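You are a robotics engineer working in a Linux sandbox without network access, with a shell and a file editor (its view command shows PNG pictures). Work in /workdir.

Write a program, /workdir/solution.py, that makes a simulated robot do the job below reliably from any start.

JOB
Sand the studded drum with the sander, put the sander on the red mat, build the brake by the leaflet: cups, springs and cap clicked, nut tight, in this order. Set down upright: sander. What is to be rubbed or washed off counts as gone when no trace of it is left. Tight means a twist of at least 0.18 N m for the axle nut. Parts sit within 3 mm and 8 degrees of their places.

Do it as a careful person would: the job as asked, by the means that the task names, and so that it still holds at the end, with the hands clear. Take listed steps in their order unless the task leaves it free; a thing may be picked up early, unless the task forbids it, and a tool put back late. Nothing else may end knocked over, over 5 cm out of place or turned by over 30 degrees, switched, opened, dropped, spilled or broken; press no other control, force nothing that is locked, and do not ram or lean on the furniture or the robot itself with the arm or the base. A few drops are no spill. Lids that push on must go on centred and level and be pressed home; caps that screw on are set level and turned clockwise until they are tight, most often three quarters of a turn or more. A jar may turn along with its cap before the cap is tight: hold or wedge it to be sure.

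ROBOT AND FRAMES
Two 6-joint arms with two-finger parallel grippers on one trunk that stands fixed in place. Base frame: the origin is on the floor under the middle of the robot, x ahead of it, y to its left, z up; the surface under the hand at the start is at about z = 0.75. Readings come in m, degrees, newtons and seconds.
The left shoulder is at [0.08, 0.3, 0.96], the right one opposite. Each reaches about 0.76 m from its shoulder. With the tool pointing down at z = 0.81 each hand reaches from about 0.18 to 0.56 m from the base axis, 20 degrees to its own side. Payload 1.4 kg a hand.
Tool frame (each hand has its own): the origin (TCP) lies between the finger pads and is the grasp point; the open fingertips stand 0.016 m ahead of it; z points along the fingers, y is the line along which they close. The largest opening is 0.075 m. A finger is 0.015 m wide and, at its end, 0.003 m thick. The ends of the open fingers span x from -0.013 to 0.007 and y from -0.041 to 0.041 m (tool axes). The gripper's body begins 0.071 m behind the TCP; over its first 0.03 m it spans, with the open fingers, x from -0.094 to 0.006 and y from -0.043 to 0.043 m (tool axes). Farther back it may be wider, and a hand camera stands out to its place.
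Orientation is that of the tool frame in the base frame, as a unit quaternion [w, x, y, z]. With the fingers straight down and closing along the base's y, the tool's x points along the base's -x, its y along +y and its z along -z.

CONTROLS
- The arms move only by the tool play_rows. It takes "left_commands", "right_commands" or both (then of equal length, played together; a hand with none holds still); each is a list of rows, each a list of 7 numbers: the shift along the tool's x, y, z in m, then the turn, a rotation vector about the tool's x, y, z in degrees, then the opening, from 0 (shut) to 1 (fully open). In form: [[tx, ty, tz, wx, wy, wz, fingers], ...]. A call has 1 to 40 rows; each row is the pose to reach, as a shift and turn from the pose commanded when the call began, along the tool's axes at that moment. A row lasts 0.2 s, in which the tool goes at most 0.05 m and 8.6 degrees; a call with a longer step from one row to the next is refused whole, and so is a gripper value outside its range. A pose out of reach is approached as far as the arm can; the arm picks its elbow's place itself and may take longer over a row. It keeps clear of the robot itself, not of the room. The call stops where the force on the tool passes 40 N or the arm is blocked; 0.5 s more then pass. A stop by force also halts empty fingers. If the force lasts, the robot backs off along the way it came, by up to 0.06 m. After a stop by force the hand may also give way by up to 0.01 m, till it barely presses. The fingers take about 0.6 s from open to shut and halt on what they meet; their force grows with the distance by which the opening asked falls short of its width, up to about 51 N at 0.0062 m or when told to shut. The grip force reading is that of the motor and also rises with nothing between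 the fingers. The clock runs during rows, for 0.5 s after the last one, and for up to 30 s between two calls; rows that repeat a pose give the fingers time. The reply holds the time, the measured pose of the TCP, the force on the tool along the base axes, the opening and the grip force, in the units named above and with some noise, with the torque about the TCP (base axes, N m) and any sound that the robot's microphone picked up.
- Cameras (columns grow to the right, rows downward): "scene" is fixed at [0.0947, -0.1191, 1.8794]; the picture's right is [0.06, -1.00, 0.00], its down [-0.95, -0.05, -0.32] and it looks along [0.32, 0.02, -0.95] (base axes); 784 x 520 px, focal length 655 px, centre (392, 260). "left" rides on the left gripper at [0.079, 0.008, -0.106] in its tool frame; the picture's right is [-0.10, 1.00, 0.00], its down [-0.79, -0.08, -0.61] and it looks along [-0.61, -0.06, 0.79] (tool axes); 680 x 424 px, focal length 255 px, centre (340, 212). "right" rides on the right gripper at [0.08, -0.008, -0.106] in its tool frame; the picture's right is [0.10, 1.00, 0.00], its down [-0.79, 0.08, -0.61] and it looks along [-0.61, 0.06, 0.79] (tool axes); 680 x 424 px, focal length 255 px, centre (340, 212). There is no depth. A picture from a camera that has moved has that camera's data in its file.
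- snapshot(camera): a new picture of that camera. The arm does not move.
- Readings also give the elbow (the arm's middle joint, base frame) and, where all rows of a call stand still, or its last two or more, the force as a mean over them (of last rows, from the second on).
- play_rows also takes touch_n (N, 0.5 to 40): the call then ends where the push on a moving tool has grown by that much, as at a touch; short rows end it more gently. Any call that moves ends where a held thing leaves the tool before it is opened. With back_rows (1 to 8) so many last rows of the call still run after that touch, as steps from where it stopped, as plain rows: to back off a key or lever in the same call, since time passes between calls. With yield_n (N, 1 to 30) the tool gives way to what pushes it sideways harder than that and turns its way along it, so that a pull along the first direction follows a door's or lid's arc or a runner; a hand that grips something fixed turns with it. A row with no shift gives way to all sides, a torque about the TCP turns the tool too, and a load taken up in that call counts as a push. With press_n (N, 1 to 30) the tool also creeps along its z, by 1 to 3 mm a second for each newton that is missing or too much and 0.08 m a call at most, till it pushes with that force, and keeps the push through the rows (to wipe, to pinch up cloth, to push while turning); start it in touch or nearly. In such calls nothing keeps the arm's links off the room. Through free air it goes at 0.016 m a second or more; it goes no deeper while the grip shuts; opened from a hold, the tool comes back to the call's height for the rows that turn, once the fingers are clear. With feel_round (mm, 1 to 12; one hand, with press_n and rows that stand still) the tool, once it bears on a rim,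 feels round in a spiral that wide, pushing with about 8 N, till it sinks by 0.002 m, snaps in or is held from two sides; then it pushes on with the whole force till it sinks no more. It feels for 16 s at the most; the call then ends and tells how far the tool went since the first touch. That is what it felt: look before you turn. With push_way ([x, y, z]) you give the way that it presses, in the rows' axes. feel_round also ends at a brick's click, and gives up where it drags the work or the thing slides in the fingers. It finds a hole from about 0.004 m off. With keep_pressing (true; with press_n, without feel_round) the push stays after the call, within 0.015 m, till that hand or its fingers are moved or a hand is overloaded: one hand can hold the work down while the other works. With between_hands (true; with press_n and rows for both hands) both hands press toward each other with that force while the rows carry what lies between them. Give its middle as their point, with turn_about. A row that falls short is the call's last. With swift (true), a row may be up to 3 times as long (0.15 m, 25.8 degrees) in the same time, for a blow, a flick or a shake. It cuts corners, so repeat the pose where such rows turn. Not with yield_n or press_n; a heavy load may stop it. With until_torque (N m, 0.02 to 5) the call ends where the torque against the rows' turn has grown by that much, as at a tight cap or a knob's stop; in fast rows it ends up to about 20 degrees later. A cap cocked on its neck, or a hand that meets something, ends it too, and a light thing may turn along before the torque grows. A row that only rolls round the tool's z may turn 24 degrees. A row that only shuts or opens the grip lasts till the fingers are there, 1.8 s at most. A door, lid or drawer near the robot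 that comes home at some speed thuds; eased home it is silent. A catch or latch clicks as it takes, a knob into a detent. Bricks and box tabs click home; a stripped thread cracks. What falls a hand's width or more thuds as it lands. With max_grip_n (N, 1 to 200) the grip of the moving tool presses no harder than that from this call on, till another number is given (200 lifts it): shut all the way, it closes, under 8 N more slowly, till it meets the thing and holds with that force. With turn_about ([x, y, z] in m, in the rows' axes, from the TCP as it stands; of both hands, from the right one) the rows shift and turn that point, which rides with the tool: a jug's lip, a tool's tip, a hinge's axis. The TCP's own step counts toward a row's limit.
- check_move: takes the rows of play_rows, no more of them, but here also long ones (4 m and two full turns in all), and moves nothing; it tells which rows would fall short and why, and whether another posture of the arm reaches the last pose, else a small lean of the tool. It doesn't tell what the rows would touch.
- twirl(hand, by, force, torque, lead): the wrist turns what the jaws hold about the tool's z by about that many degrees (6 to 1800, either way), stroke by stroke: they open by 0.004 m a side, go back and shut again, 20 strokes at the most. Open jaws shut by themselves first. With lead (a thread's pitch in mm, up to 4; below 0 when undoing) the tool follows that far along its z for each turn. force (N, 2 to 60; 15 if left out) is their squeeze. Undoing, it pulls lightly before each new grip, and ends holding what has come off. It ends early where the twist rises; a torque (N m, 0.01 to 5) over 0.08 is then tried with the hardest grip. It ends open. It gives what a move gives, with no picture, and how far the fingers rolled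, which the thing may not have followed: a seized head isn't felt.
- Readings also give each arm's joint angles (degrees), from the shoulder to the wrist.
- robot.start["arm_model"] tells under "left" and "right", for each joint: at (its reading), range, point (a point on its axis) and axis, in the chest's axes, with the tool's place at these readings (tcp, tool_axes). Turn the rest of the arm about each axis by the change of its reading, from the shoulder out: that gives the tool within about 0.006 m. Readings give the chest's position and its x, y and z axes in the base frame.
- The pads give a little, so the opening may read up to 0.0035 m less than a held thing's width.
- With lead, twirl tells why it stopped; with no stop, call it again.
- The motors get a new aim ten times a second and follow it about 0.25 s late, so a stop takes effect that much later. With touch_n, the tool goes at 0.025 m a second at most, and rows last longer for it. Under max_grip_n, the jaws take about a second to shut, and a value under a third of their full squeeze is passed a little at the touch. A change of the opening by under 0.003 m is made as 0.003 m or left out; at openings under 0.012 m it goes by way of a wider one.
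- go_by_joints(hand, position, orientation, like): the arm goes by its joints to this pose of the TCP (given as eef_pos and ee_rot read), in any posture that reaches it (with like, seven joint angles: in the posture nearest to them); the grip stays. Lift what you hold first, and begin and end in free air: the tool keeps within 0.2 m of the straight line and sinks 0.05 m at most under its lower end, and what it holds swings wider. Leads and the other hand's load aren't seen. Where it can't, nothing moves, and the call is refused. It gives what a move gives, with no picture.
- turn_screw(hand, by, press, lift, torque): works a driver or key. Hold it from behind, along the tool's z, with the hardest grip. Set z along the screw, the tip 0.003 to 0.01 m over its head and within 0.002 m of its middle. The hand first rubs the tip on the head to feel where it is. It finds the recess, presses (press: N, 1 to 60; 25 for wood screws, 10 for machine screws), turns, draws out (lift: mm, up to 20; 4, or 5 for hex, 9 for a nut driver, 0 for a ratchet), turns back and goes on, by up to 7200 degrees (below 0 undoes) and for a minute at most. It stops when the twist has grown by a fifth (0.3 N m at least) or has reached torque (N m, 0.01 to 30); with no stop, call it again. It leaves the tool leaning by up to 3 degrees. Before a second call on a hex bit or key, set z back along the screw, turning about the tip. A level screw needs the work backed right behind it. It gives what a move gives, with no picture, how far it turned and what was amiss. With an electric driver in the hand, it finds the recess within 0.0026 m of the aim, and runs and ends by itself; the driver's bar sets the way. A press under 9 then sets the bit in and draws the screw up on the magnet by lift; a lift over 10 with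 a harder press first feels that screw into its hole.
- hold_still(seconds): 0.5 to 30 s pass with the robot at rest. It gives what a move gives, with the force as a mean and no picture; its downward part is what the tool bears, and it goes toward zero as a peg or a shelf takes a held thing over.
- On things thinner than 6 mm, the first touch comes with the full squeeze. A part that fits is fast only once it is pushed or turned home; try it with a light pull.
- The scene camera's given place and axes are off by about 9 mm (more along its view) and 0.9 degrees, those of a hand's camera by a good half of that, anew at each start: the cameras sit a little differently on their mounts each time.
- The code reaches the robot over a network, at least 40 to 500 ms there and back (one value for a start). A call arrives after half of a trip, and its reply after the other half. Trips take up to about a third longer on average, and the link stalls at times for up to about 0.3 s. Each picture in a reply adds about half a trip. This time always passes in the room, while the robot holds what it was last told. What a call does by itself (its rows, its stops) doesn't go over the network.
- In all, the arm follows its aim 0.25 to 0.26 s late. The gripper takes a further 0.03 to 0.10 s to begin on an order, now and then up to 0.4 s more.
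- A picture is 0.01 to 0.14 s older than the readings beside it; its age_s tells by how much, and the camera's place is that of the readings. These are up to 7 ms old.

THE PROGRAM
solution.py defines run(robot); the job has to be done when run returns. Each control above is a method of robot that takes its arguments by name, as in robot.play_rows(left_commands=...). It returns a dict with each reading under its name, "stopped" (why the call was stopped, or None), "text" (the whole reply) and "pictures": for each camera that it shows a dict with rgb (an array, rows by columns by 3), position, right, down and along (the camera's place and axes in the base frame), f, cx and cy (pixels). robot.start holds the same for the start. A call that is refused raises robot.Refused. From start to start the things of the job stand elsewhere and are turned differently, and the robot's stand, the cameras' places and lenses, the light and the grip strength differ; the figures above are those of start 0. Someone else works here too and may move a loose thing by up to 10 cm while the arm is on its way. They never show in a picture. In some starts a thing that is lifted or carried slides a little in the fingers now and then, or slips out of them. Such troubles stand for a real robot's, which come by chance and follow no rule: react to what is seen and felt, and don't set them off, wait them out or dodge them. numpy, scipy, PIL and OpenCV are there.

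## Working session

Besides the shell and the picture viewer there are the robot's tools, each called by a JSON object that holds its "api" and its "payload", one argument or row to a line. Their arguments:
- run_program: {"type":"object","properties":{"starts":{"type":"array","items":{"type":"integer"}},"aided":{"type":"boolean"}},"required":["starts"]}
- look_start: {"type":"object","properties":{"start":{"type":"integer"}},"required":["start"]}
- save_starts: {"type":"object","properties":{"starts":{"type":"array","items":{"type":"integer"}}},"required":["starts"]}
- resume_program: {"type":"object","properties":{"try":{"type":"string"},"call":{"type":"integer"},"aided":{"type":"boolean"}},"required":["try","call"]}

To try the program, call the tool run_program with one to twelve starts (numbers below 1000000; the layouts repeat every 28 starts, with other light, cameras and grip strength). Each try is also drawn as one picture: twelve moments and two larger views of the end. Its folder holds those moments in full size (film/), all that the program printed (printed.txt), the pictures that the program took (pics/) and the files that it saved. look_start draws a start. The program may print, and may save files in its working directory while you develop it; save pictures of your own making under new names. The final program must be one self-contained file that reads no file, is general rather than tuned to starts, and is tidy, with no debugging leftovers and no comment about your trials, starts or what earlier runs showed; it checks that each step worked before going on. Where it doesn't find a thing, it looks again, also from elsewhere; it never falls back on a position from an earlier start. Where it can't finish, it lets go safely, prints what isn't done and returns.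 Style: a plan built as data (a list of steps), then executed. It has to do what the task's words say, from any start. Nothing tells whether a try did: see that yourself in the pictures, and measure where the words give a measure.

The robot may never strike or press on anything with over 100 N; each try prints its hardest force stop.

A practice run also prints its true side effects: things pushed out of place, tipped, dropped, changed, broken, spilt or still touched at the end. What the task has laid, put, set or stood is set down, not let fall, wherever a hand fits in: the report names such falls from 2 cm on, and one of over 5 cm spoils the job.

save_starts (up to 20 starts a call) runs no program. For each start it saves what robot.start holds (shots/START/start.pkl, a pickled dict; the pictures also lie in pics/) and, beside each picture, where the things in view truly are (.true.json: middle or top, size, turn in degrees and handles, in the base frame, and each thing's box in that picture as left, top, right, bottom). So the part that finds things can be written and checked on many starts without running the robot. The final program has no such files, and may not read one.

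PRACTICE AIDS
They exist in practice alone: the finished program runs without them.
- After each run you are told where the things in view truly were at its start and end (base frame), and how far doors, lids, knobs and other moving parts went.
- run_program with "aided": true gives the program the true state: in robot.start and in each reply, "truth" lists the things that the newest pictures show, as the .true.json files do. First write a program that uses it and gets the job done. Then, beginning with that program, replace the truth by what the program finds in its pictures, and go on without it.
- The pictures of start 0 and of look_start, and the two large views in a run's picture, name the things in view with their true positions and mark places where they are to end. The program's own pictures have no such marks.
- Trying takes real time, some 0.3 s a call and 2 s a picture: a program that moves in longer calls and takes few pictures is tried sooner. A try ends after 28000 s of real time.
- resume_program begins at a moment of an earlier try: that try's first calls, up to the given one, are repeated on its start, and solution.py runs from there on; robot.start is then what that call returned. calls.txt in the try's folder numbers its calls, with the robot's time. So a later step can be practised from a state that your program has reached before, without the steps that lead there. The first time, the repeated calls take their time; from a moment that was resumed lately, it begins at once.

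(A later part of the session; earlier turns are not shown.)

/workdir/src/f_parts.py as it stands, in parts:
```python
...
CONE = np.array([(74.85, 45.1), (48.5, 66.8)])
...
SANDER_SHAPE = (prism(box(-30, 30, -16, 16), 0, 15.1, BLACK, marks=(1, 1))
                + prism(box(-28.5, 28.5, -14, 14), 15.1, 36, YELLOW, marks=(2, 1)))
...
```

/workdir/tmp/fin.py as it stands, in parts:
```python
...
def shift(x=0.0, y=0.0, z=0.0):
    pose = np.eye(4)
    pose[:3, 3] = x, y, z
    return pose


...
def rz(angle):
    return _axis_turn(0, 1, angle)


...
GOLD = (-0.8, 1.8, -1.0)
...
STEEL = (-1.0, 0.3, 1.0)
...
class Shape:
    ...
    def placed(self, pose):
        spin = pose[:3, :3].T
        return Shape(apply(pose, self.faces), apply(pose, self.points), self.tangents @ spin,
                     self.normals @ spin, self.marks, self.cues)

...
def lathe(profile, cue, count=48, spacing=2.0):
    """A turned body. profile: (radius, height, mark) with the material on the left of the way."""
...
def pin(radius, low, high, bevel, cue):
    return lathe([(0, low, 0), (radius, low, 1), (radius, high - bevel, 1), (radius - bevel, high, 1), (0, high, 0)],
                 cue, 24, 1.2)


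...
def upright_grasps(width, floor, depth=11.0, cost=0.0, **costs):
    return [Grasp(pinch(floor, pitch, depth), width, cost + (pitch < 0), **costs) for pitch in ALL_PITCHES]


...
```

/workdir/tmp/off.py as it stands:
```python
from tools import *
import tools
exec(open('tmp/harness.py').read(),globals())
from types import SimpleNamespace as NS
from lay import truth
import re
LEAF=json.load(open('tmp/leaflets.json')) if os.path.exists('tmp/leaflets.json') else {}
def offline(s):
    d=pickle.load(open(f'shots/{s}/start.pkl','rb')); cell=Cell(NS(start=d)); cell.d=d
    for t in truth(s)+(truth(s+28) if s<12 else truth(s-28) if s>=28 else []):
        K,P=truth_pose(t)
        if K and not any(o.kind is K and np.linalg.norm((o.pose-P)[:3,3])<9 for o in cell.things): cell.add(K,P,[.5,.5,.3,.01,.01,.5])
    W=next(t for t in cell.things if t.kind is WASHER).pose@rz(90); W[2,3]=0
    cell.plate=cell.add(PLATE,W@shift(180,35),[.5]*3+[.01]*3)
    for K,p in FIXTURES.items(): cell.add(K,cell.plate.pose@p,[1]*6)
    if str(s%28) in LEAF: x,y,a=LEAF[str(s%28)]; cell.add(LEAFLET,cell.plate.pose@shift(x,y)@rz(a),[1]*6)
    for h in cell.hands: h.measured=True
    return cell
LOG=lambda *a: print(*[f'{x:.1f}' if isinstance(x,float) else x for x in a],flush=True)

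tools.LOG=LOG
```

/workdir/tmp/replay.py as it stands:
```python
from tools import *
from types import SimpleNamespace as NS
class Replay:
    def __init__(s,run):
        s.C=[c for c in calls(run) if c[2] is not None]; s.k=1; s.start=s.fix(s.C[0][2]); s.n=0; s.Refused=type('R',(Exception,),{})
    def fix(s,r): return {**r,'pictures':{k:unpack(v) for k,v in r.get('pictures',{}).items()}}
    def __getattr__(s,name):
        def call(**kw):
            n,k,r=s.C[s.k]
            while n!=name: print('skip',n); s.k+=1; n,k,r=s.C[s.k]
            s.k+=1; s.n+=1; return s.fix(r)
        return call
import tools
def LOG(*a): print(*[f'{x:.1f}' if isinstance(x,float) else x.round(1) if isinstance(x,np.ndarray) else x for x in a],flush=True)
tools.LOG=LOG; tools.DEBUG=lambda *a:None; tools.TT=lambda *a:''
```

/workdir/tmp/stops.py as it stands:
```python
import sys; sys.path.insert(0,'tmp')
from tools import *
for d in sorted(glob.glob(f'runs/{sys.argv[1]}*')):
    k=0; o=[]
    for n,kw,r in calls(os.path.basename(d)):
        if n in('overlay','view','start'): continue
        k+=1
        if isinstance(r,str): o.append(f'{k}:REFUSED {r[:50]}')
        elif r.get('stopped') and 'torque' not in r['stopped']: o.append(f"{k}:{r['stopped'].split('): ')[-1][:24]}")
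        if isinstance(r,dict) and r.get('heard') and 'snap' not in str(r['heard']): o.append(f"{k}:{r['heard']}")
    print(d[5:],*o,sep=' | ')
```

View /workdir/tmp/m1.png

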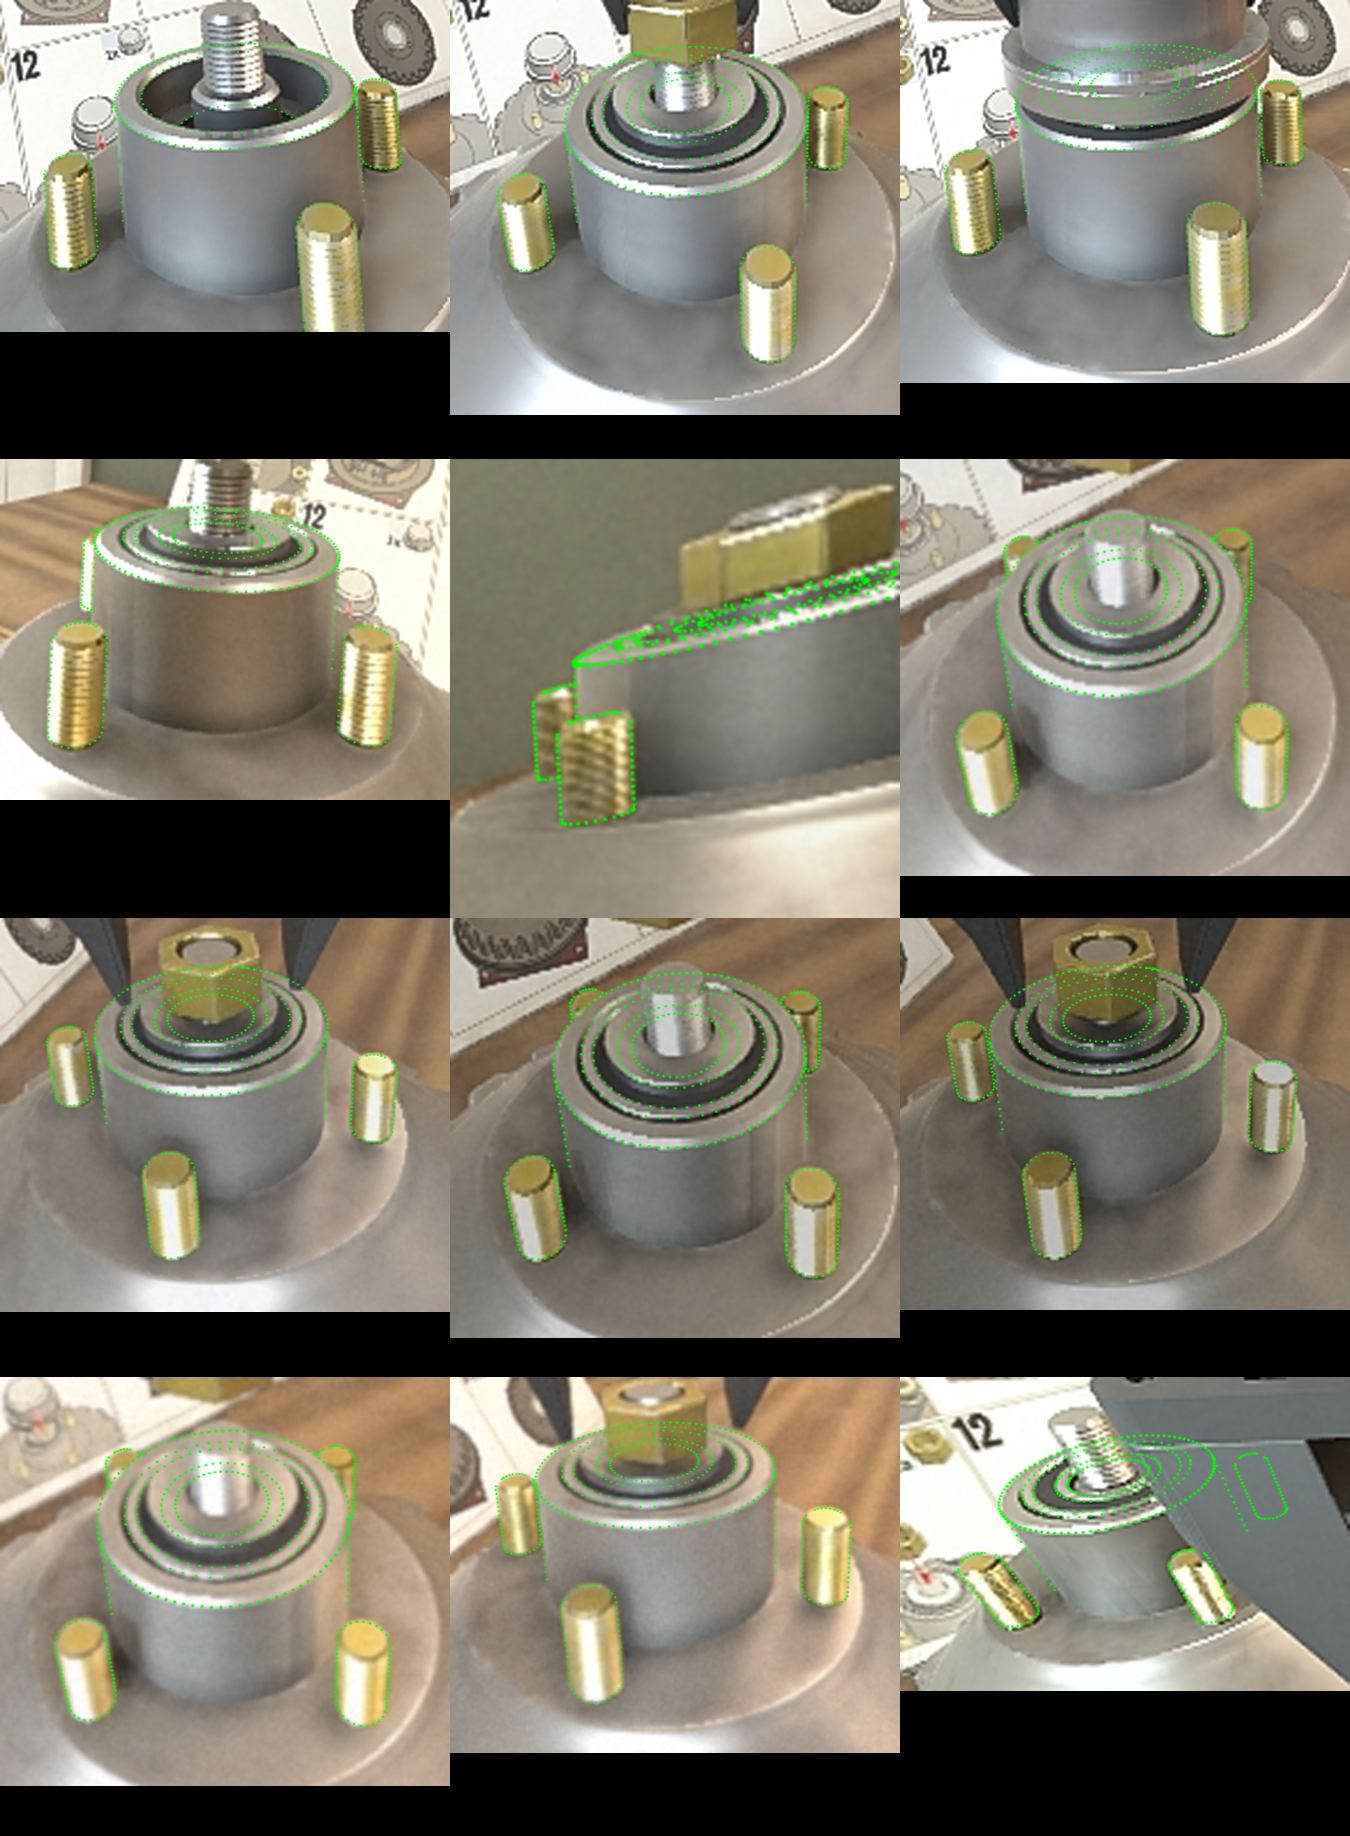

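```bash
cd /workdir && tmp/e <<'EOF'
sub('f_parts','''STUD, STUD_WIDTH, STUD_ANGLES = 38.05, 9.2, (45, 135, 225, 315)''','''DRUM_TOP, HUB_WIDTH = 68.8, 54.2
STUD, STUD_WIDTH, STUD_ANGLES = 38.0, 9.7, (45, 135, 225, 315)''')
cut('f_parts','''    lathe([(*CONE[1], 0), (47.5, 66, 0)''','''
SANDER_SHAPE''','''    lathe([(*CONE[1], 0), (46.5, DRUM_TOP, 0), (HUB_WIDTH / 2, DRUM_TOP, 0), (HUB_WIDTH / 2, 95.2, 2), (21, 95.2, 2), (21, 84.2, 0),
           (14.7, 84.2, 2), (14.7, 60, 0), (0, 60, 0)], STEEL),
    *(pin(STUD_WIDTH / 2, DRUM_TOP, 87.4, 1.5, GOLD).placed(rz(angle) @ shift(STUD)) for angle in STUD_ANGLES))
''')
sub('i_kinds','upright_grasps(55.6, 73, 5)','upright_grasps(HUB_WIDTH, 73, 5)')
sub('m_sand','np.full(40, 66)','np.full(40, DRUM_TOP)')
EOF
sed -n '/^CONE = /,/^SANDER_SHAPE/p' src/f_parts.py; cat src/n_drum.py
```

```text
CONE = np.array([(74.85, 45.1), (48.5, 66.8)])
DRUM_TOP, HUB_WIDTH = 68.8, 54.2
STUD, STUD_WIDTH, STUD_ANGLES = 38.0, 9.7, (45, 135, 225, 315)
DRUM_SHAPE = joined(
    unmatched(lathe([(0, 0, 0), (94, 0, 0), (94, 12, 0), (89, 44, 0), (*CONE[0], 0), (*CONE[1], 0), (0, 60, 0)], STEEL)),
    lathe([(*CONE[1], 0), (46.5, DRUM_TOP, 0), (HUB_WIDTH / 2, DRUM_TOP, 0), (HUB_WIDTH / 2, 95.2, 2), (21, 95.2, 2), (21, 84.2, 0),
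           (14.7, 84.2, 2), (14.7, 60, 0), (0, 60, 0)], STEEL),
    *(pin(STUD_WIDTH / 2, DRUM_TOP, 87.4, 1.5, GOLD).placed(rz(angle) @ shift(STUD)) for angle in STUD_ANGLES))

SANDER_SHAPE = (prism(box(-30, 30, -16, 16), 0, 15.1, BLACK, marks=(1, 1))


# ---------------------------------------------------------------------------------------------
# The drum is too heavy for one hand. It is slid to where both reach it and carried by two studs.
# ---------------------------------------------------------------------------------------------

STUD_GRASPS = np.array([rz(45) @ shift(STUD) @ rz(180 + skew) @ pinch(68.5, pitch, 12)
                        for skew in (0, -10, 10, -20, 20) for pitch in (53, 57, 61, 66)])   # else the hands come too near each other
STUD_COSTS = np.repeat([0, 0.05, 0.05, 0.2, 0.2], 4)
BOTH_GRASPS = spins(2)[:, None] @ STUD_GRASPS
CARRY_HEIGHT, DRUM_RADIUS, BORE_FOOT, STUD_GRIP = SPINDLE_TOP + 16, 94.0, 41.0, 76.0
MOVABLE = (NUT, BEARING, CAP)
PAYLOAD, TRIM_RANGE = 13.7, np.array([10, 10, 0, 4, 4, 0])


def carry_plan(cell, drum, places, costs):
    """The best of some places to lift the drum from, with each hand's grasp and the pose to seat it in."""
    rooms = [cell.room(hand, [drum]) for hand in cell.hands]
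    seats = cell.plate.pose @ shift(z=DRUM_FOOT) @ spins(36)

    def strains(poses):
        high = poses.copy()
        high[:, 2, 3] = CARRY_HEIGHT
        return np.stack([strain(room.joints(np.stack([poses, high])[:, :, None] @ grasps)).max(0) + STUD_COSTS
                         for room, grasps in zip(rooms, BOTH_GRASPS)], 1)

    picks, ends = strains(places), strains(seats)
    bounds, checked = costs + picks.min(2).sum(1), np.zeros(len(places), bool)
    while bounds.min() < np.inf:
        k = bounds.argmin()
        for room, grasps, own in zip(rooms, BOTH_GRASPS, picks[k]) if not checked[k] else ():
            tools = places[k] @ grasps
            gaps = np.minimum(room.free(tools, 20), room.free(backed(tools, 45), 20))
            own += np.where(gaps > 6, np.clip(1 - gaps / 20, 0, 1), np.inf)
        both = picks[k] + ends
        turned = np.abs(wrap(angle_of(*seats[:, :2, 0].T) - heading(places[k, :3, 0]))) / 200
        totals = both.min(2).sum(1) + turned
        if checked[k]:
            LOG("carry plan", bounds[k], apply(inv(cell.plate.pose), places[k, :3, 3]), heading(places[k, :3, 0]), both[totals.argmin()].argmin(1), totals.argmin() * 10)
            return places[k], BOTH_GRASPS[[0, 1], both[totals.argmin()].argmin(1)], seats[totals.argmin()]
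        bounds[k], checked[k] = costs[k] + totals.min(), True
    return None


def path_gaps(drum, goals, points):
    """How near some points come to the drum on its straight way to each of some spots."""
    ways, points = goals - drum.pose[:2, 3], points - drum.pose[:2, 3]
    shares = np.clip(ways @ points.T / np.maximum(np.square(ways).sum(1, keepdims=True), 1), 0, 1)
    return np.linalg.norm(points - shares[..., None] * ways[:, None], axis=2).min(1) - DRUM_RADIUS


def in_the_way(cell, drum, goals):
    return {thing: path_gaps(drum, goals, apply(thing.pose, thing.kind.points[::len(thing.kind.points) // 400 + 1])[:, :2])
            for thing in cell.things if thing is not drum and not thing.holder}


def lifting_place(cell, drum):
    """Where to slide the drum to; small things that lie in the way count against a spot."""
    spots = apply(cell.plate.pose, np.mgrid[-170:41:15, -260:-99:15, 0:1].reshape(3, -1).T)[:, :2]
    costs = np.linalg.norm(spots - drum.pose[:2, 3], axis=1) / 400
    for thing, gaps in in_the_way(cell, drum, spots).items():
        costs += np.where(gaps > min(10, gaps.max() - 2), np.clip(1 - gaps / 25, 0, 1) / 2, 1.5 if thing.kind in MOVABLE else np.inf)
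    spots, costs = spots[costs < np.inf], costs[costs < np.inf]
    turns = np.arange(-45, 315, 10)
    places = np.array([shift(*spot) @ rz(heading(drum.pose[:3, 0]) + turns) for spot in spots]).reshape(-1, 4, 4)
    plan = carry_plan(cell, drum, places, np.add.outer(costs, np.abs(wrap(turns, 90)) / 90).ravel())
    if plan is None:
        raise Failed("there is no place where both hands can lift the drum")
    return plan[0] @ rz(-90 * round(heading((inv(drum.pose) @ plan[0])[:3, 0]) / 90))


def slide_drum(cell, drum, goal):
    """Draws the drum along the bench by its hub."""
    pairs = [(hand, grasp) for hand in cell.hands for grasp in DRUM.grasps]
    holds = Holds({hand: cell.room(hand, [drum]) for hand in cell.hands}, pairs, np.stack([drum.pose, goal])[:, None] @ DRUM.turns,
                  DRUM.spare, [grasp.cost for _, grasp in pairs])
    for turned, pair in zip(*np.unravel_index(holds.costs.sum(0).argsort(None)[:80], holds.costs.shape[1:])):
        hand, grasp = pairs[pair]
        if holds.costs[:, turned, pair].sum() < np.inf and holds.rooms[hand].free(holds.places[:, turned] @ grasp.pose, 70).min() > 6:
            break
    else:
        raise Failed("no hand can slide the drum")
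    goal = goal @ DRUM.turns[turned]
    grip(cell, drum, Leg(hand, grasp, drum.pose @ DRUM.turns[turned], goal, True))
    force, hand.bears = 6.0, GRIP_POINT
    for _ in range(40):
        before, rest = drum.pose, pose_step(inv(drum.pose) @ goal) * [1, 1, 0, 0, 0, 1]
        distance = np.linalg.norm(rest[:2])
        LOG("slide", force, rest, hand.force, TT(drum))
        if distance < 6 and abs(rest[5]) < 5:
            break
        level = shift(*before[:2, 3]) @ rz(heading(before[:3, 0]))
        hand.push = force * level[:3, :3] @ rest[:3] / max(distance, 8)
        step = step_pose(np.r_[rest[:3] * min(1, 15 / distance), 0, 0, np.clip(rest[5], -10, 10)])
        if hand.jump(hand.lead([hand.joints_for(tool_for(hand, level @ step))])[0]):
            break
        moved = np.linalg.norm(pose_step(inv(before) @ drum.pose))
        force = min(force + np.clip((8 - moved) / 5, -1, 1), 13)
    hand.push = np.zeros(3)
    hand.jump(hand.joints.copy())
    let_go(hand, DRUM.spare)
    drum.put(shift(*drum.pose[:2, 3]) @ rz(heading(drum.pose[:3, 0])), RESTING)
    cell.back_off(hand, 50)
    if not cell.look(hand, [drum], 16):
        raise Lost(drum)


class Yoke:
    """Both hands as one holder of the drum."""

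    def __init__(self, cell, drum):
        self.cell, self.drum, self.hands, self.trim = cell, drum, cell.hands, np.zeros(6)
        self.place, self.holds = drum.pose, [inv(drum.pose) @ hand.pose for hand in cell.hands]

    def frame(self, x):
        poses, motions = zip(*(hand.frame(x) for hand in self.hands))
        points = [apply(pose, GRIP_POINT) for pose in poses]
        moves = [motion[:3].T + np.cross(np.radians(motion[3:].T), point) for motion, point in zip(motions, points)]
        middle, span = (points[0] + points[1]) / 2, points[0] - points[1]
        axis, up = unit(span), unit(np.cross(span, poses[1][:3, 1] - poses[0][:3, 1]))
        pose = shift(*middle)
        pose[:3, :3] = np.c_[axis, np.cross(up, axis), up]
        spin = (np.degrees(np.cross(span, moves[0] - moves[1])) / (span @ span)
                + np.outer(axis @ (motions[0][3:] + motions[1][3:]), axis) / 2)
        return pose, np.c_[(moves[0] + moves[1]) / 2 - np.cross(np.radians(spin), middle), spin].T

    def step(self, goal, calm=True):
        """The hands, in turn, take the aims that bring the drum to a pose; calm: it is left to come to rest."""
        middle = shift(*apply(goal, [0, 0, STUD_GRIP]))
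        command, motion = middle @ step_pose(self.trim) @ inv(middle) @ goal, adjoint(goal) @ -pose_step(inv(goal) @ self.drum.pose)
        for hand, hold in zip(self.hands, self.holds):
            way = np.linalg.solve(screws(hand.side, link_poses(hand.side, hand.joints)), motion)
            target = hand.joints_for(command @ hold, np.inf).clip(JOINT_RANGE[0] + 1, JOINT_RANGE[1] - 1)
            hand.ahead = np.clip(0.4 * hand.ahead + 2 * way, -FRICTION, FRICTION)
            trouble = hand.jump(target + hand.ahead - hand.burden(target) / STIFFNESS)
            self.cell.other(hand).read(hand.reply)
            if trouble or hand.opening < STUD_WIDTH / 2:
                raise Lost(self.drum)
        if calm:
            reply = self.cell.robot.hold_still(seconds=0.5)
            for hand in self.hands:
                hand.read(reply)
        LOG("y", *[p.round(1) for p in [pose_step(inv(self.cell.plate.pose) @ x) for x in (goal, self.drum.pose)]], *[(round(float(h.weight), 1), h.force.round().astype(int).tolist(), int(h.joints[2])) for h in self.hands], TT(self.drum))

    def learn(self, goal, gain=0.5):
        """Corrects the hands' shares of the weight, and the trim, by how far the drum hangs from a pose."""
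        middle, pose = shift(*apply(goal, [0, 0, STUD_GRIP])), self.drum.pose
        miss = pose_step(inv(middle) @ goal @ inv(pose) @ middle)
        self.trim = np.clip(self.trim + gain * miss * [1, 1, 0, 1, 1, 0], -TRIM_RANGE, TRIM_RANGE)
        for hand, hold in zip(self.hands, self.holds):
            low = apply(goal @ hold, GRIP_POINT)[2] - apply(pose @ hold, GRIP_POINT)[2]
            hand.weight = min(hand.weight + np.clip(0.08 * gain * low, -1.5, 1.5), PAYLOAD)

    def go(self, goal, pace=25.0):
        start = self.drum.pose
        count = int(np.ceil(row_count(start, goal, pace)))
        for k in range(1, count + 1):
            pose = between(start, goal, k / count)
            self.step(pose, k == count)
            self.learn(pose, 0.25)

    def settle(self, goal, tolerance, tries):
        """Tolerances: sideways at the drum's bore, in height, and of its tilt. Tells whether they were met."""
        for attempt in range(tries + 1):
            miss = pose_step(inv(goal @ shift(z=BORE_FOOT)) @ self.drum.pose @ shift(z=BORE_FOOT))
            met = np.less([np.hypot(*miss[:2]), abs(miss[2]), np.hypot(*miss[3:5])], tolerance).all()
            if met or attempt == tries:
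                return met
            self.learn(goal)
            self.step(goal)

    def look(self):
        self.drum.loosen([0.3, 0.3, 0.3, 0.3, 0.5, 0.3])
        for camera in *self.hands, self.cell.watcher:
            self.cell.look(camera, [self.drum])

    def bear(self, weights):
        """Takes up the drum's weight, or gives it over to what is under the drum."""
        pose = self.drum.pose
        for weight in weights:
            for hand in self.hands:
                hand.weight, hand.push = weight, np.zeros(3)
            self.step(pose, False)


class Lowering(Insertion):
    """The insertion of the drum, which hangs in the yoke."""

    taps, capture = 45, 1.8

    def at(self, height, aside=(0, 0)):
        return self.cell.plate.pose @ shift(*aside, height) @ self.goal

    def look(self):
        self.hand.look()

    def hover(self, height, aside, tolerance, tries):
        self.hand.settle(self.at(height, aside), (*tolerance, 1.0), tries)

    def approach(self):
        yoke, top = self.hand, CARRY_HEIGHT - DRUM_FOOT
        yoke.go(shift(z=CARRY_HEIGHT - self.thing.pose[2, 3]) @ self.thing.pose)
        yoke.settle(shift(z=CARRY_HEIGHT - self.thing.pose[2, 3]) @ self.thing.pose, (10, 6, 3), 4)
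        yoke.go(self.at(top))
        for height, tolerance in ((top, 5), (top - 42, 3), (self.seat.entry + 18, 1.5)):
            yoke.go(self.at(height))
            self.look()
            self.hover(height, (0, 0), (tolerance, 4), 6)
        return np.eye(2) / 3

    def tap(self, aside, look):
        """Once the drum has met the spacer, it is rubbed about on it."""
        if self.off[2] > self.seat.entry + 3:
            return super().tap(aside, look)
        for _ in range(2):
            self.hand.learn(self.at(self.off[2], aside))
            while not self.well_in and self.sink(aside, step=5) > 1.5:
                pass

    def went_in(self):
        return self.well_in

    def rise(self, height, aside):
        for hand in self.cell.hands:
            hand.push = np.zeros(3)
        self.hand.step(self.at(height, aside))

    def sink(self, aside, force=3.0, step=8.0):
        before = self.off[2]
        for hand in self.cell.hands:
            hand.push = -(force - 2) / 2 * UP
        self.hand.step(self.at(max(before - step, -2), aside))
        return before - self.off[2]

    def withdraw(self):
        """Takes the drum back to where it stood."""
        yoke = self.hand
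        self.rise(self.off[2], self.off[:2])
        for pose in (self.at(CARRY_HEIGHT - DRUM_FOOT), shift(z=CARRY_HEIGHT) @ yoke.place, shift(z=15) @ yoke.place):
            yoke.go(pose)
        yoke.go(shift(z=-2) @ yoke.place, 6)
        yoke.bear((7, 3, 0))


def take_drum(cell, drum, place, grasps):
    drum.base = drum.base @ inv(drum.pose) @ place
    for hand, grasp in zip(cell.hands, grasps):
        cell.travel(hand, backed(drum.pose @ grasp, 45), 40)
        if not cell.look(hand, [drum], 24):
            raise Lost(drum)
        hand.go(backed(drum.pose @ grasp, 30), 12, STUD_WIDTH + 10)
        cell.look(hand, [drum])
        beside = drum.pose @ shift(*4 * unit(apply(grasp, GRIP_POINT)[:2])) @ grasp   # clear of the hub
        hand.settle(backed(beside, 24), GRIP_POINT, (1.5, 3), 4)
        hand.go(beside, 6)
        if hand.settle(drum.pose @ grasp, GRIP_POINT, (1.5, 1.2)) > 4:
            raise Lost(drum)
        hand.play([hand.aim], 0)
        LOG("stud", pose_step(inv(drum.pose @ grasp) @ hand.pose), hand.opening)
        hand.stays, hand.bears = True, GRIP_POINT
        if not -5 < hand.opening - STUD_WIDTH < 3:
            raise Lost(drum)
    yoke = Yoke(cell, drum)
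    cell.hands[0].read(cell.hands[1].reply)
    drum.put(inv(yoke.frame(cell.belief.mean)[0]) @ drum.pose, [1, 1, 1, 0.5, 1, 1], yoke)
    yoke.look()
    return yoke


def leave_drum(cell, drum, pose, holder, sigma):
    """The hands let go of the studs and draw back."""
    hands = [hand for hand in cell.hands if hand.stays]
    for hand in hands:
        hand.weight, hand.push, hand.stays = 0.0, np.zeros(3), False
        hand.jump(hand.joints.copy())
    for hand in hands:
        hand.play([hand.aim], STUD_WIDTH + 10)
    drum.put(pose, sigma, holder)
    for hand in hands:
        cell.back_off(hand, 45)
```

```bash
cd /workdir && tmp/lg 069_62 470 585 "STEP|route|took|sink|bear|sits|on |level|FAILED|HEARD|choose|again|perch|look" 170 | head -64
```

```text
[470] look r spring:0.79/128 f0.69 s2.9 
[473] took spring right off [-1 -0.9 -0.7 -0.1 -0.1 0.2] opening 8.6 [0.2 -1.7 0.9]
[475] look r spring:0.75/57 f0.73 s1.8 
[475] route spring 4.3 104 r1@[351 148 49]:0.0 r1@[363 148 17]:0.3 r57@[363 148 17]:1.8 r57@[456 119 67]:0.4
[477] look r bearing:0.76/204 f0.78 s1.7 
[479] look r spring:0.80/55 f0.77 s1.4 
[487] look r spring:0.76/131 f0.67 s1.3 
[487] route spring 2.2 55 r57@[363 146 17]:1.8 r57@[456 119 67]:0.4
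[489] look r spring:0.79/153 f0.80 s2.0 
[491] look r spring:0.78/142 f0.80 s1.4 
[496] took spring right off [-0.7 0.3 -0.5 -0.3 -0 0 ] opening 8.6 [-0.5 1.2 2.4]
[498] look r spring:0.77/105 f0.77 s1.4 
[498] route spring 0.6 1 r1@[364 147 54]:0.0 r1@[456 119 67]:0.6
[500] look r plate:0.51/429 spring:0.77/106 f0.62 s1.7 
[504] look r plate:0.52/365 spring:0.77/106 f0.59 s3.4 
[507] sink [0 0.] 3.0 [-0.3 0.4 1.1] [0.1 0.1 -0.1] [0.7 0.7 6.6] T[458,120,63]/90/0 
[508] HEARD snap
[508] bear 14 [-2 -1.7 5.6] [-0.7 -0.7 -1.4]
[513] look r plate:0.50/416 spring:0.80/141 f0.69 s3.9 
[513] STEP 10 slide the inner bearing down the spindle t 969.6 cpu 158.3
[513] route bearing -0.2 1 r9@[358 151 0]:-0.1 r9@[493 119 71]:-0.1
[515] look r bearing:0.76/204 f0.78 s1.3 
[517] look r bearing:0.71/204 f0.74 s1.2 
[519] took bearing right off [-1 0.7 0.1 -0.1 -0.3 -0.1] opening 41.0 [-1.1 0.4 1.5]
[521] look r bearing:0.47/175 f0.80 s1.7 
[521] route bearing -0.1 1 r1@[358 148 32]:0.0 r1@[493 119 71]:-0.1
[523] look r plate:0.63/203 bearing:0.54/174 f0.74 s1.8 
[529] look r plate:0.61/241 bearing:0.54/139 f0.73 s2.4 
[534] sink [0 0.] 3.0 [-1.1 0.7 63.6] [0.3 -0.1 0.1] [0.3 -1.5 6.3] T[495,119,141]/108/8 
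[535] sink [0 0.] 3.0 [-0.3 -0.5 62.2] [0.1 0 -0.1] [-1.6 -2.2 5.5] T[495,119,140]/108/8 
[536] sink [-0.2 -0.3] 3.0 [-0.3 0.2 62 ] [0.2 -0.1 -0.1] [-4.6 -4 9.7] T[495,119,140]/108/8 
[537] sink [-0.2 0.1] 6.0 [-0.7 0.6 61.5] [0.2 -0.2 0.1] [-4.8 -5.5 9.4] T[495,119,140]/108/8 
[538] sink [-0.4 0.4] 9.0 [-0.6 0.4 61.3] [0.4 -0.3 -0.1] [-4.4 -5 9.4] T[495,119,139]/108/8 
[539] sink [-0.3 0.2] 12.0 [-0.1 -0.3 60.9] [0.4 -0.3 -0.1] [-7.1 -5.7 10.2] T[495,119,139]/108/8 
[540] sink [-0.1 -0.2] 15.0 [-0.7 0.3 60.7] [0.6 -0.1 0.3] [-6.3 -5.5 8 ] T[495,120,139]/108/7 
[541] sink [-0.4 0.2] 18.0 [-0.5 0.5 60.5] [0.9 -0.7 0.1] [-5.1 -6.4 9.9] T[495,120,139]/108/7 
[542] sink [-0.3 0.3] 21.0 [-0.3 0.7 59.5] [-0.4 0.2 -0.2] [-5.6 -6.1 9.2] T[495,120,137]/108/5 
[543] sink [-0.2 0.4] 24.0 [-0.2 -0.1 56.1] [0.1 0 0.2] [-7.5 -5.8 6.5] T[495,120,135]/109/4 
[544] sink [-0.1 -0.1] 27.0 [-0.4 1.3 54 ] [1 -0.9 0.2] [-9.3 -8.8 5.8] T[495,120,132]/109/3 stopped in row 6 (right hand): the arm w
[545] sink [-0.2 0.8] 30.0 [-1.7 1.4 49.8] [0.6 -0.8 0.1] [-11 -11.1 6.8] T[495,120,129]/109/2 stopped in row 5 (right hand): the arm w
[546] sink [-1 0.8] 33.0 [-1.9 0.4 37.5] [0.1 -0.4 0.1] [-9.8 -10 4.8] T[495,120,116]/110/2 stopped in row 5 (right hand): the arm w
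[547] sink [-1.1 0.2] 33.0 [-3.4 -1.3 28.1] [0.5 -0.9 0.1] [-13.1 -12.2 7.1] T[495,120,108]/111/2 stopped in row 5 (right hand): the arm w
[548] sink [-2 -0.8] 33.0 [-5.4 -2.9 10.7] [-0.3 0.1 0 ] [-10.9 -11.8 6.8] T[495,120,91]/112/2 stopped in row 5 (right hand): the arm w
[549] sink [-3.2 -1.8] 33.0 [-8 -4.5 7.7] [0.8 -1.1 0.1] [-17.6 -17.4 11.7] T[495,120,90]/112/2 stopped in row 5 (right hand): the arm w
[551] FAILED slide the inner bearing down the spindle the bearing is not where it should be fit:2979 insert:2943 run:1940 withdraw:1946 go:978 follow:969 play:913 check_h
[557] look r plate:0.57/399 f0.80 s1.4 
[560] look l plate:0.58/384 f0.82 s2.1 
[562] look s plate:0.63/582 f0.63 s0.6 
[562] again 0 bearing False 0.56 [325.3 -281.8 6.1]
[562] perched False 1.02 [529.9 82.6 54.6 11.2 15.6 0.6]
[564] look l plate:0.56/351 f0.80 s2.7 
[567] look r plate:0.00/0 f0.80 s0.5 
[569] look s plate:0.63/583 f0.63 s0.7 
[569] again 1 bearing False 0.51 [201.3 -126.2 6.1]
[569] perched False 1.65 [490.5 118.6 87.1 1 3.6 3.1]
[569] route bearing 0.1 13 l7@[490 119 87]:-0.1 l7@[493 119 71]:0.2
[571] look l bearing:0.74/145 f0.82 s0.8 
[573] look l bearing:0.74/145 f0.81 s3.1 
[578] took bearing left off [1 -0.2 -0.4 -0.3 -0.1 0.2] opening 40.6 [2.1 0.8 -0.2]
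[580] look l bearing:0.72/138 f0.73 s3.0 
[580] route bearing -0.0 1 l1@[491 120 87]:0.0 l1@[493 119 71]:-0.0
[581] FAILED slide the inner bearing down the spindle the bearing is not where it should be fit:2979 insert:2943 run:1932 enter:1885 approach:1861 travel:1415 move:1424 f
```

```bash
cd /workdir && wc tmp/replay.py tmp/redo.py tmp/rep.py; cat tmp/redo.py; for s in 56 57 64 65 67 76 79; do echo "== $s"; awk '/STEP 10/{p=1} /STEP 11/{p=0} p' runs/069_start$s/log.txt | grep -E "sink" | sed -E 's/  */ /g; s/\[ /[/g' | awk '{for(i=1;i<=NF;i++) if ($i ~ /^T\[/) printf "%s:%s ", $5, $(i+2)} END {print ""}'; done
```

```text
  15   74  747 tmp/replay.py
  13   51  719 tmp/redo.py
  38  157 2604 tmp/rep.py
  66  282 4070 total
from off import *
import tools
def pic_at(run,n):
    k=0
    for name,kw,r in calls(run):
        if name not in('overlay','start'): k+=1
        if k==n and name=='snapshot': return Picture(unpack(next(iter(r['pictures'].values()))))
import off
def state(run,n): return off.load_state(None,f'/workdir/runs/{run}/state_{n}.pkl')
def view(cell,h,pic,things,zoom=6,margin=15):
    eye=inv(h.eye); return overlay(pic,[(t.kind.shape,eye@t.pose) for t in things]+[(s.shape,eye@s.frame(cell.belief.mean)[0]) for s in h.sights],zoom,margin=margin)
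def dbg(cell,hand,pic,things,fit,good): print('look',*[f'{t.kind.name}:{s:.2f}/{c}' for t,s,c in zip(things,fit.scores,fit.counts)],f's{fit.surprise:.1f}',good)
tools.DEBUG=dbg
== 56
3.0:140]/172/1 3.0:140]/172/1 6.0:139]/172/1 9.0:138]/172/1 12.0:136]/172/1 15.0:131]/172/1 18.0:120]/172/1 18.0:109]/172/1 18.0:94]/172/1 18.0:81]/172/1 18.0:77]/172/1 21.0:77]/172/1 
== 57
3.0:142]/41/1 3.0:140]/41/1 3.0:140]/41/1 6.0:140]/41/1 9.0:138]/41/1 12.0:136]/41/1 15.0:135]/41/1 18.0:131]/41/1 21.0:113]/41/1 21.0:93]/41/1 21.0:77]/41/0 21.0:77]/41/0 24.0:77]/41/0 
== 64
3.0:142]/32/0 3.0:140]/32/1 3.0:139]/32/1 6.0:138]/32/1 9.0:138]/32/1 12.0:134]/32/1 ]:122]/32/1 15.0:114]/32/1 15.0:103]/32/1 15.0:96]/32/1 15.0:84]/32/1 15.0:77]/32/1 15.0:77]/32/1 18.0:77]/32/1 21.0:77]/32/1 
== 65
3.0:142]/-19/1 3.0:140]/-19/1 3.0:140]/-19/1 6.0:138]/-19/1 9.0:138]/-19/1 12.0:136]/-19/2 15.0:128]/-19/1 15.0:120]/-19/2 15.0:117]/-19/1 18.0:100]/-19/1 18.0:89]/-19/1 18.0:78]/-19/1 18.0:77]/-19/1 21.0:77]/-19/1 
== 67
3.0:140]/-51/2 3.0:138]/-51/2 6.0:138]/-51/2 9.0:136]/-51/2 12.0:130]/-51/1 12.0:123]/-51/1 12.0:118]/-51/2 12.0:112]/-51/1 12.0:105]/-52/1 12.0:99]/-52/1 12.0:91]/-51/1 ]:83]/-51/1 12.0:79]/-51/1 15.0:77]/-51/1 18.0:77]/-51/0 
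== 76
3.0:6]/-146/0 ]:6]/-146/0 6.0:6]/-146/0 ]:6]/-146/0 12.0:6]/-146/0 15.0:6]/-146/0 15.0:6]/-146/0 15.0:6]/-146/0 15.0:6]/-146/0 15.0:6]/-146/0 15.0:6]/-146/0 15.0:6]/-146/0 15.0:6]/-146/0 18.0:6]/-146/0 
== 79
3.0:6]/-81/0 3.0:6]/-81/0 ]:6]/-81/0 9.0:6]/-81/0 12.0:6]/-81/0 15.0:6]/-81/0 18.0:6]/-81/0 21.0:6]/-81/0 21.0:6]/-81/0 21.0:6]/-81/0 21.0:6]/-81/0 24.0:6]/-81/0 
```

```bash
cd /workdir && tmp/lg 069_59 395 462 "STEP|route|took|sink|bear |sits|on |level|FAILED|HEARD|choose|again|perch|look|roll|down|moved|NARROW" 170 | head -50; python tmp/stops.py 069 2>&1 | cut -c1-220 | head -20
```

```text
[395] look l plate:0.61/380 cup:0.63/95 f0.63 s2.0 
[400] sink [0 0.] 3.0 [-0.1 -0.8 0 ] [-0.2 -0.3 0 ] [0.6 -0.6 4.9] T[274,476,6]/-118/0 
[401] HEARD snap
[401] bear 14 [0.6 0.3 5.5] [-0.2 -0.4 -1.4]
[406] look l plate:0.56/496 cup:0.79/110 f0.55 s2.4 
[406] STEP 8 click the far spring in t 782.1 cpu 93.3
[406] route spring 5.7 26 l770@[596 333 5]:1.5 l770@[306 332 17]:1.0 r89@[306 332 17]:0.4 r89@[532 217 67]:0.6
[407] moved l 20 0.3 2.1
[408] look l spring:0.78/156 f0.82 s0.8 
[410] look l spring:0.77/151 f0.81 s2.0 
[417] took spring left off [-1 -0.2 -3.4 0.3 -0.3 -0.1] opening 8.6 [-3 0.6 4.5]
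[419] look l spring:0.70/84 f0.81 s2.3 
[419] route spring 4.7 23 l1@[599 333 44]:0.0 l1@[306 332 17]:1.6 r89@[306 332 17]:0.4 r89@[532 217 67]:0.6
[420] moved l 22 1.1 2.4
[421] look l bearing:0.80/184 f0.81 s1.1 
[422] moved l 3 1.0 4.4
[423] look l spring:0.75/83 f0.78 s1.5 
[427] down [-1.5 -0.5 2 ] [-4.4 1.2 15.1]
[431] roll 84 1.5 0.5 T[596,339,4]/-1/72
[431] look l spring:0.77/106 f0.79 s2.2 
[431] route spring 1.8 12 r89@[307 335 17]:1.3 r89@[532 217 67]:0.6
[432] moved l 17 0.4 2.3
[434] moved r 48 1.5 2.0
[435] look r spring:0.79/130 f0.72 s1.8 
[437] look r spring:0.79/128 f0.72 s2.1 
[442] took spring right off [-1 0.6 -1.1 0.2 -0.1 -0 ] opening 8.4 [-0.2 -1.7 1.4]
[444] roll 60 3.9 -1.3 T[596,339,4]/-1/72
[444] look r spring:0.77/66 f0.75 s2.0 
[444] FAILED click the far spring in no good hold on the spring fit:2979 insert:2941 fetch:1768
[446] FAILED click the far spring in no good hold on the spring empty_hands:3080 put_aside:1776 fetch:1768
[448] FAILED click the far spring in no good hold on the spring empty_hands:3080 put_aside:1776 fetch:1768
[450] FAILED click the far spring in no good hold on the spring empty_hands:3080 put_aside:1776 fetch:1768
[452] FAILED click the far spring in no good hold on the spring empty_hands:3080 put_aside:1776 fetch:1768
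[454] FAILED click the far spring in no good hold on the spring empty_hands:3080 put_aside:1776 fetch:1768
[455] FAILED click the far spring in the right arm is too short free_hands:3074 back_off:1430 go:978 line:975 joints_for:886
[456] FAILED click the far spring in the right arm is too short free_hands:3074 back_off:1430 go:978 line:975 joints_for:886
[457] FAILED click the far spring in the right arm is too short free_hands:3074 back_off:1430 go:978 line:975 joints_for:886
[458] FAILED click the far spring in the right arm is too short free_hands:3074 back_off:1430 go:978 line:975 joints_for:886
[459] FAILED click the far spring in the right arm is too short free_hands:3074 back_off:1430 go:978 line:975 joints_for:886
[460] FAILED click the far spring in the right arm is too short free_hands:3074 back_off:1430 go:978 line:975 joints_for:886
[461] FAILED click the far spring in the right arm is too short free_hands:3074 back_off:1430 go:978 line:975 joints_for:886
[462] FAILED click the far spring in the right arm is too short free_hands:3074 back_off:1430 go:978 line:975 joints_for:886
069_start56
069_start57 | 124:the arm was blocked; the | 383:the held thing left the  | 761:the held thing left the  | 1550:the held thing left the 
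069_start59 | 124:the force on the tool pa | 134:the force on the tool pa | 174:the force on the tool pa
069_start62 | 108:the force on the tool pa | 544:the arm was blocked; the | 545:the arm was blocked; the | 546:the arm was blocked; the | 547:the arm was blocked; the | 548:the arm was blocked; the | 549:the arm was bloc
069_start64 | 402:the held thing left the  | 713:the held thing left the 
069_start65 | 110:the force on the tool pa
069_start67 | 211:the held thing left the  | 1070:the held thing left the 
069_start72
069_start74
069_start76 | 133:the force on the tool pa
069_start79
069_start94
```

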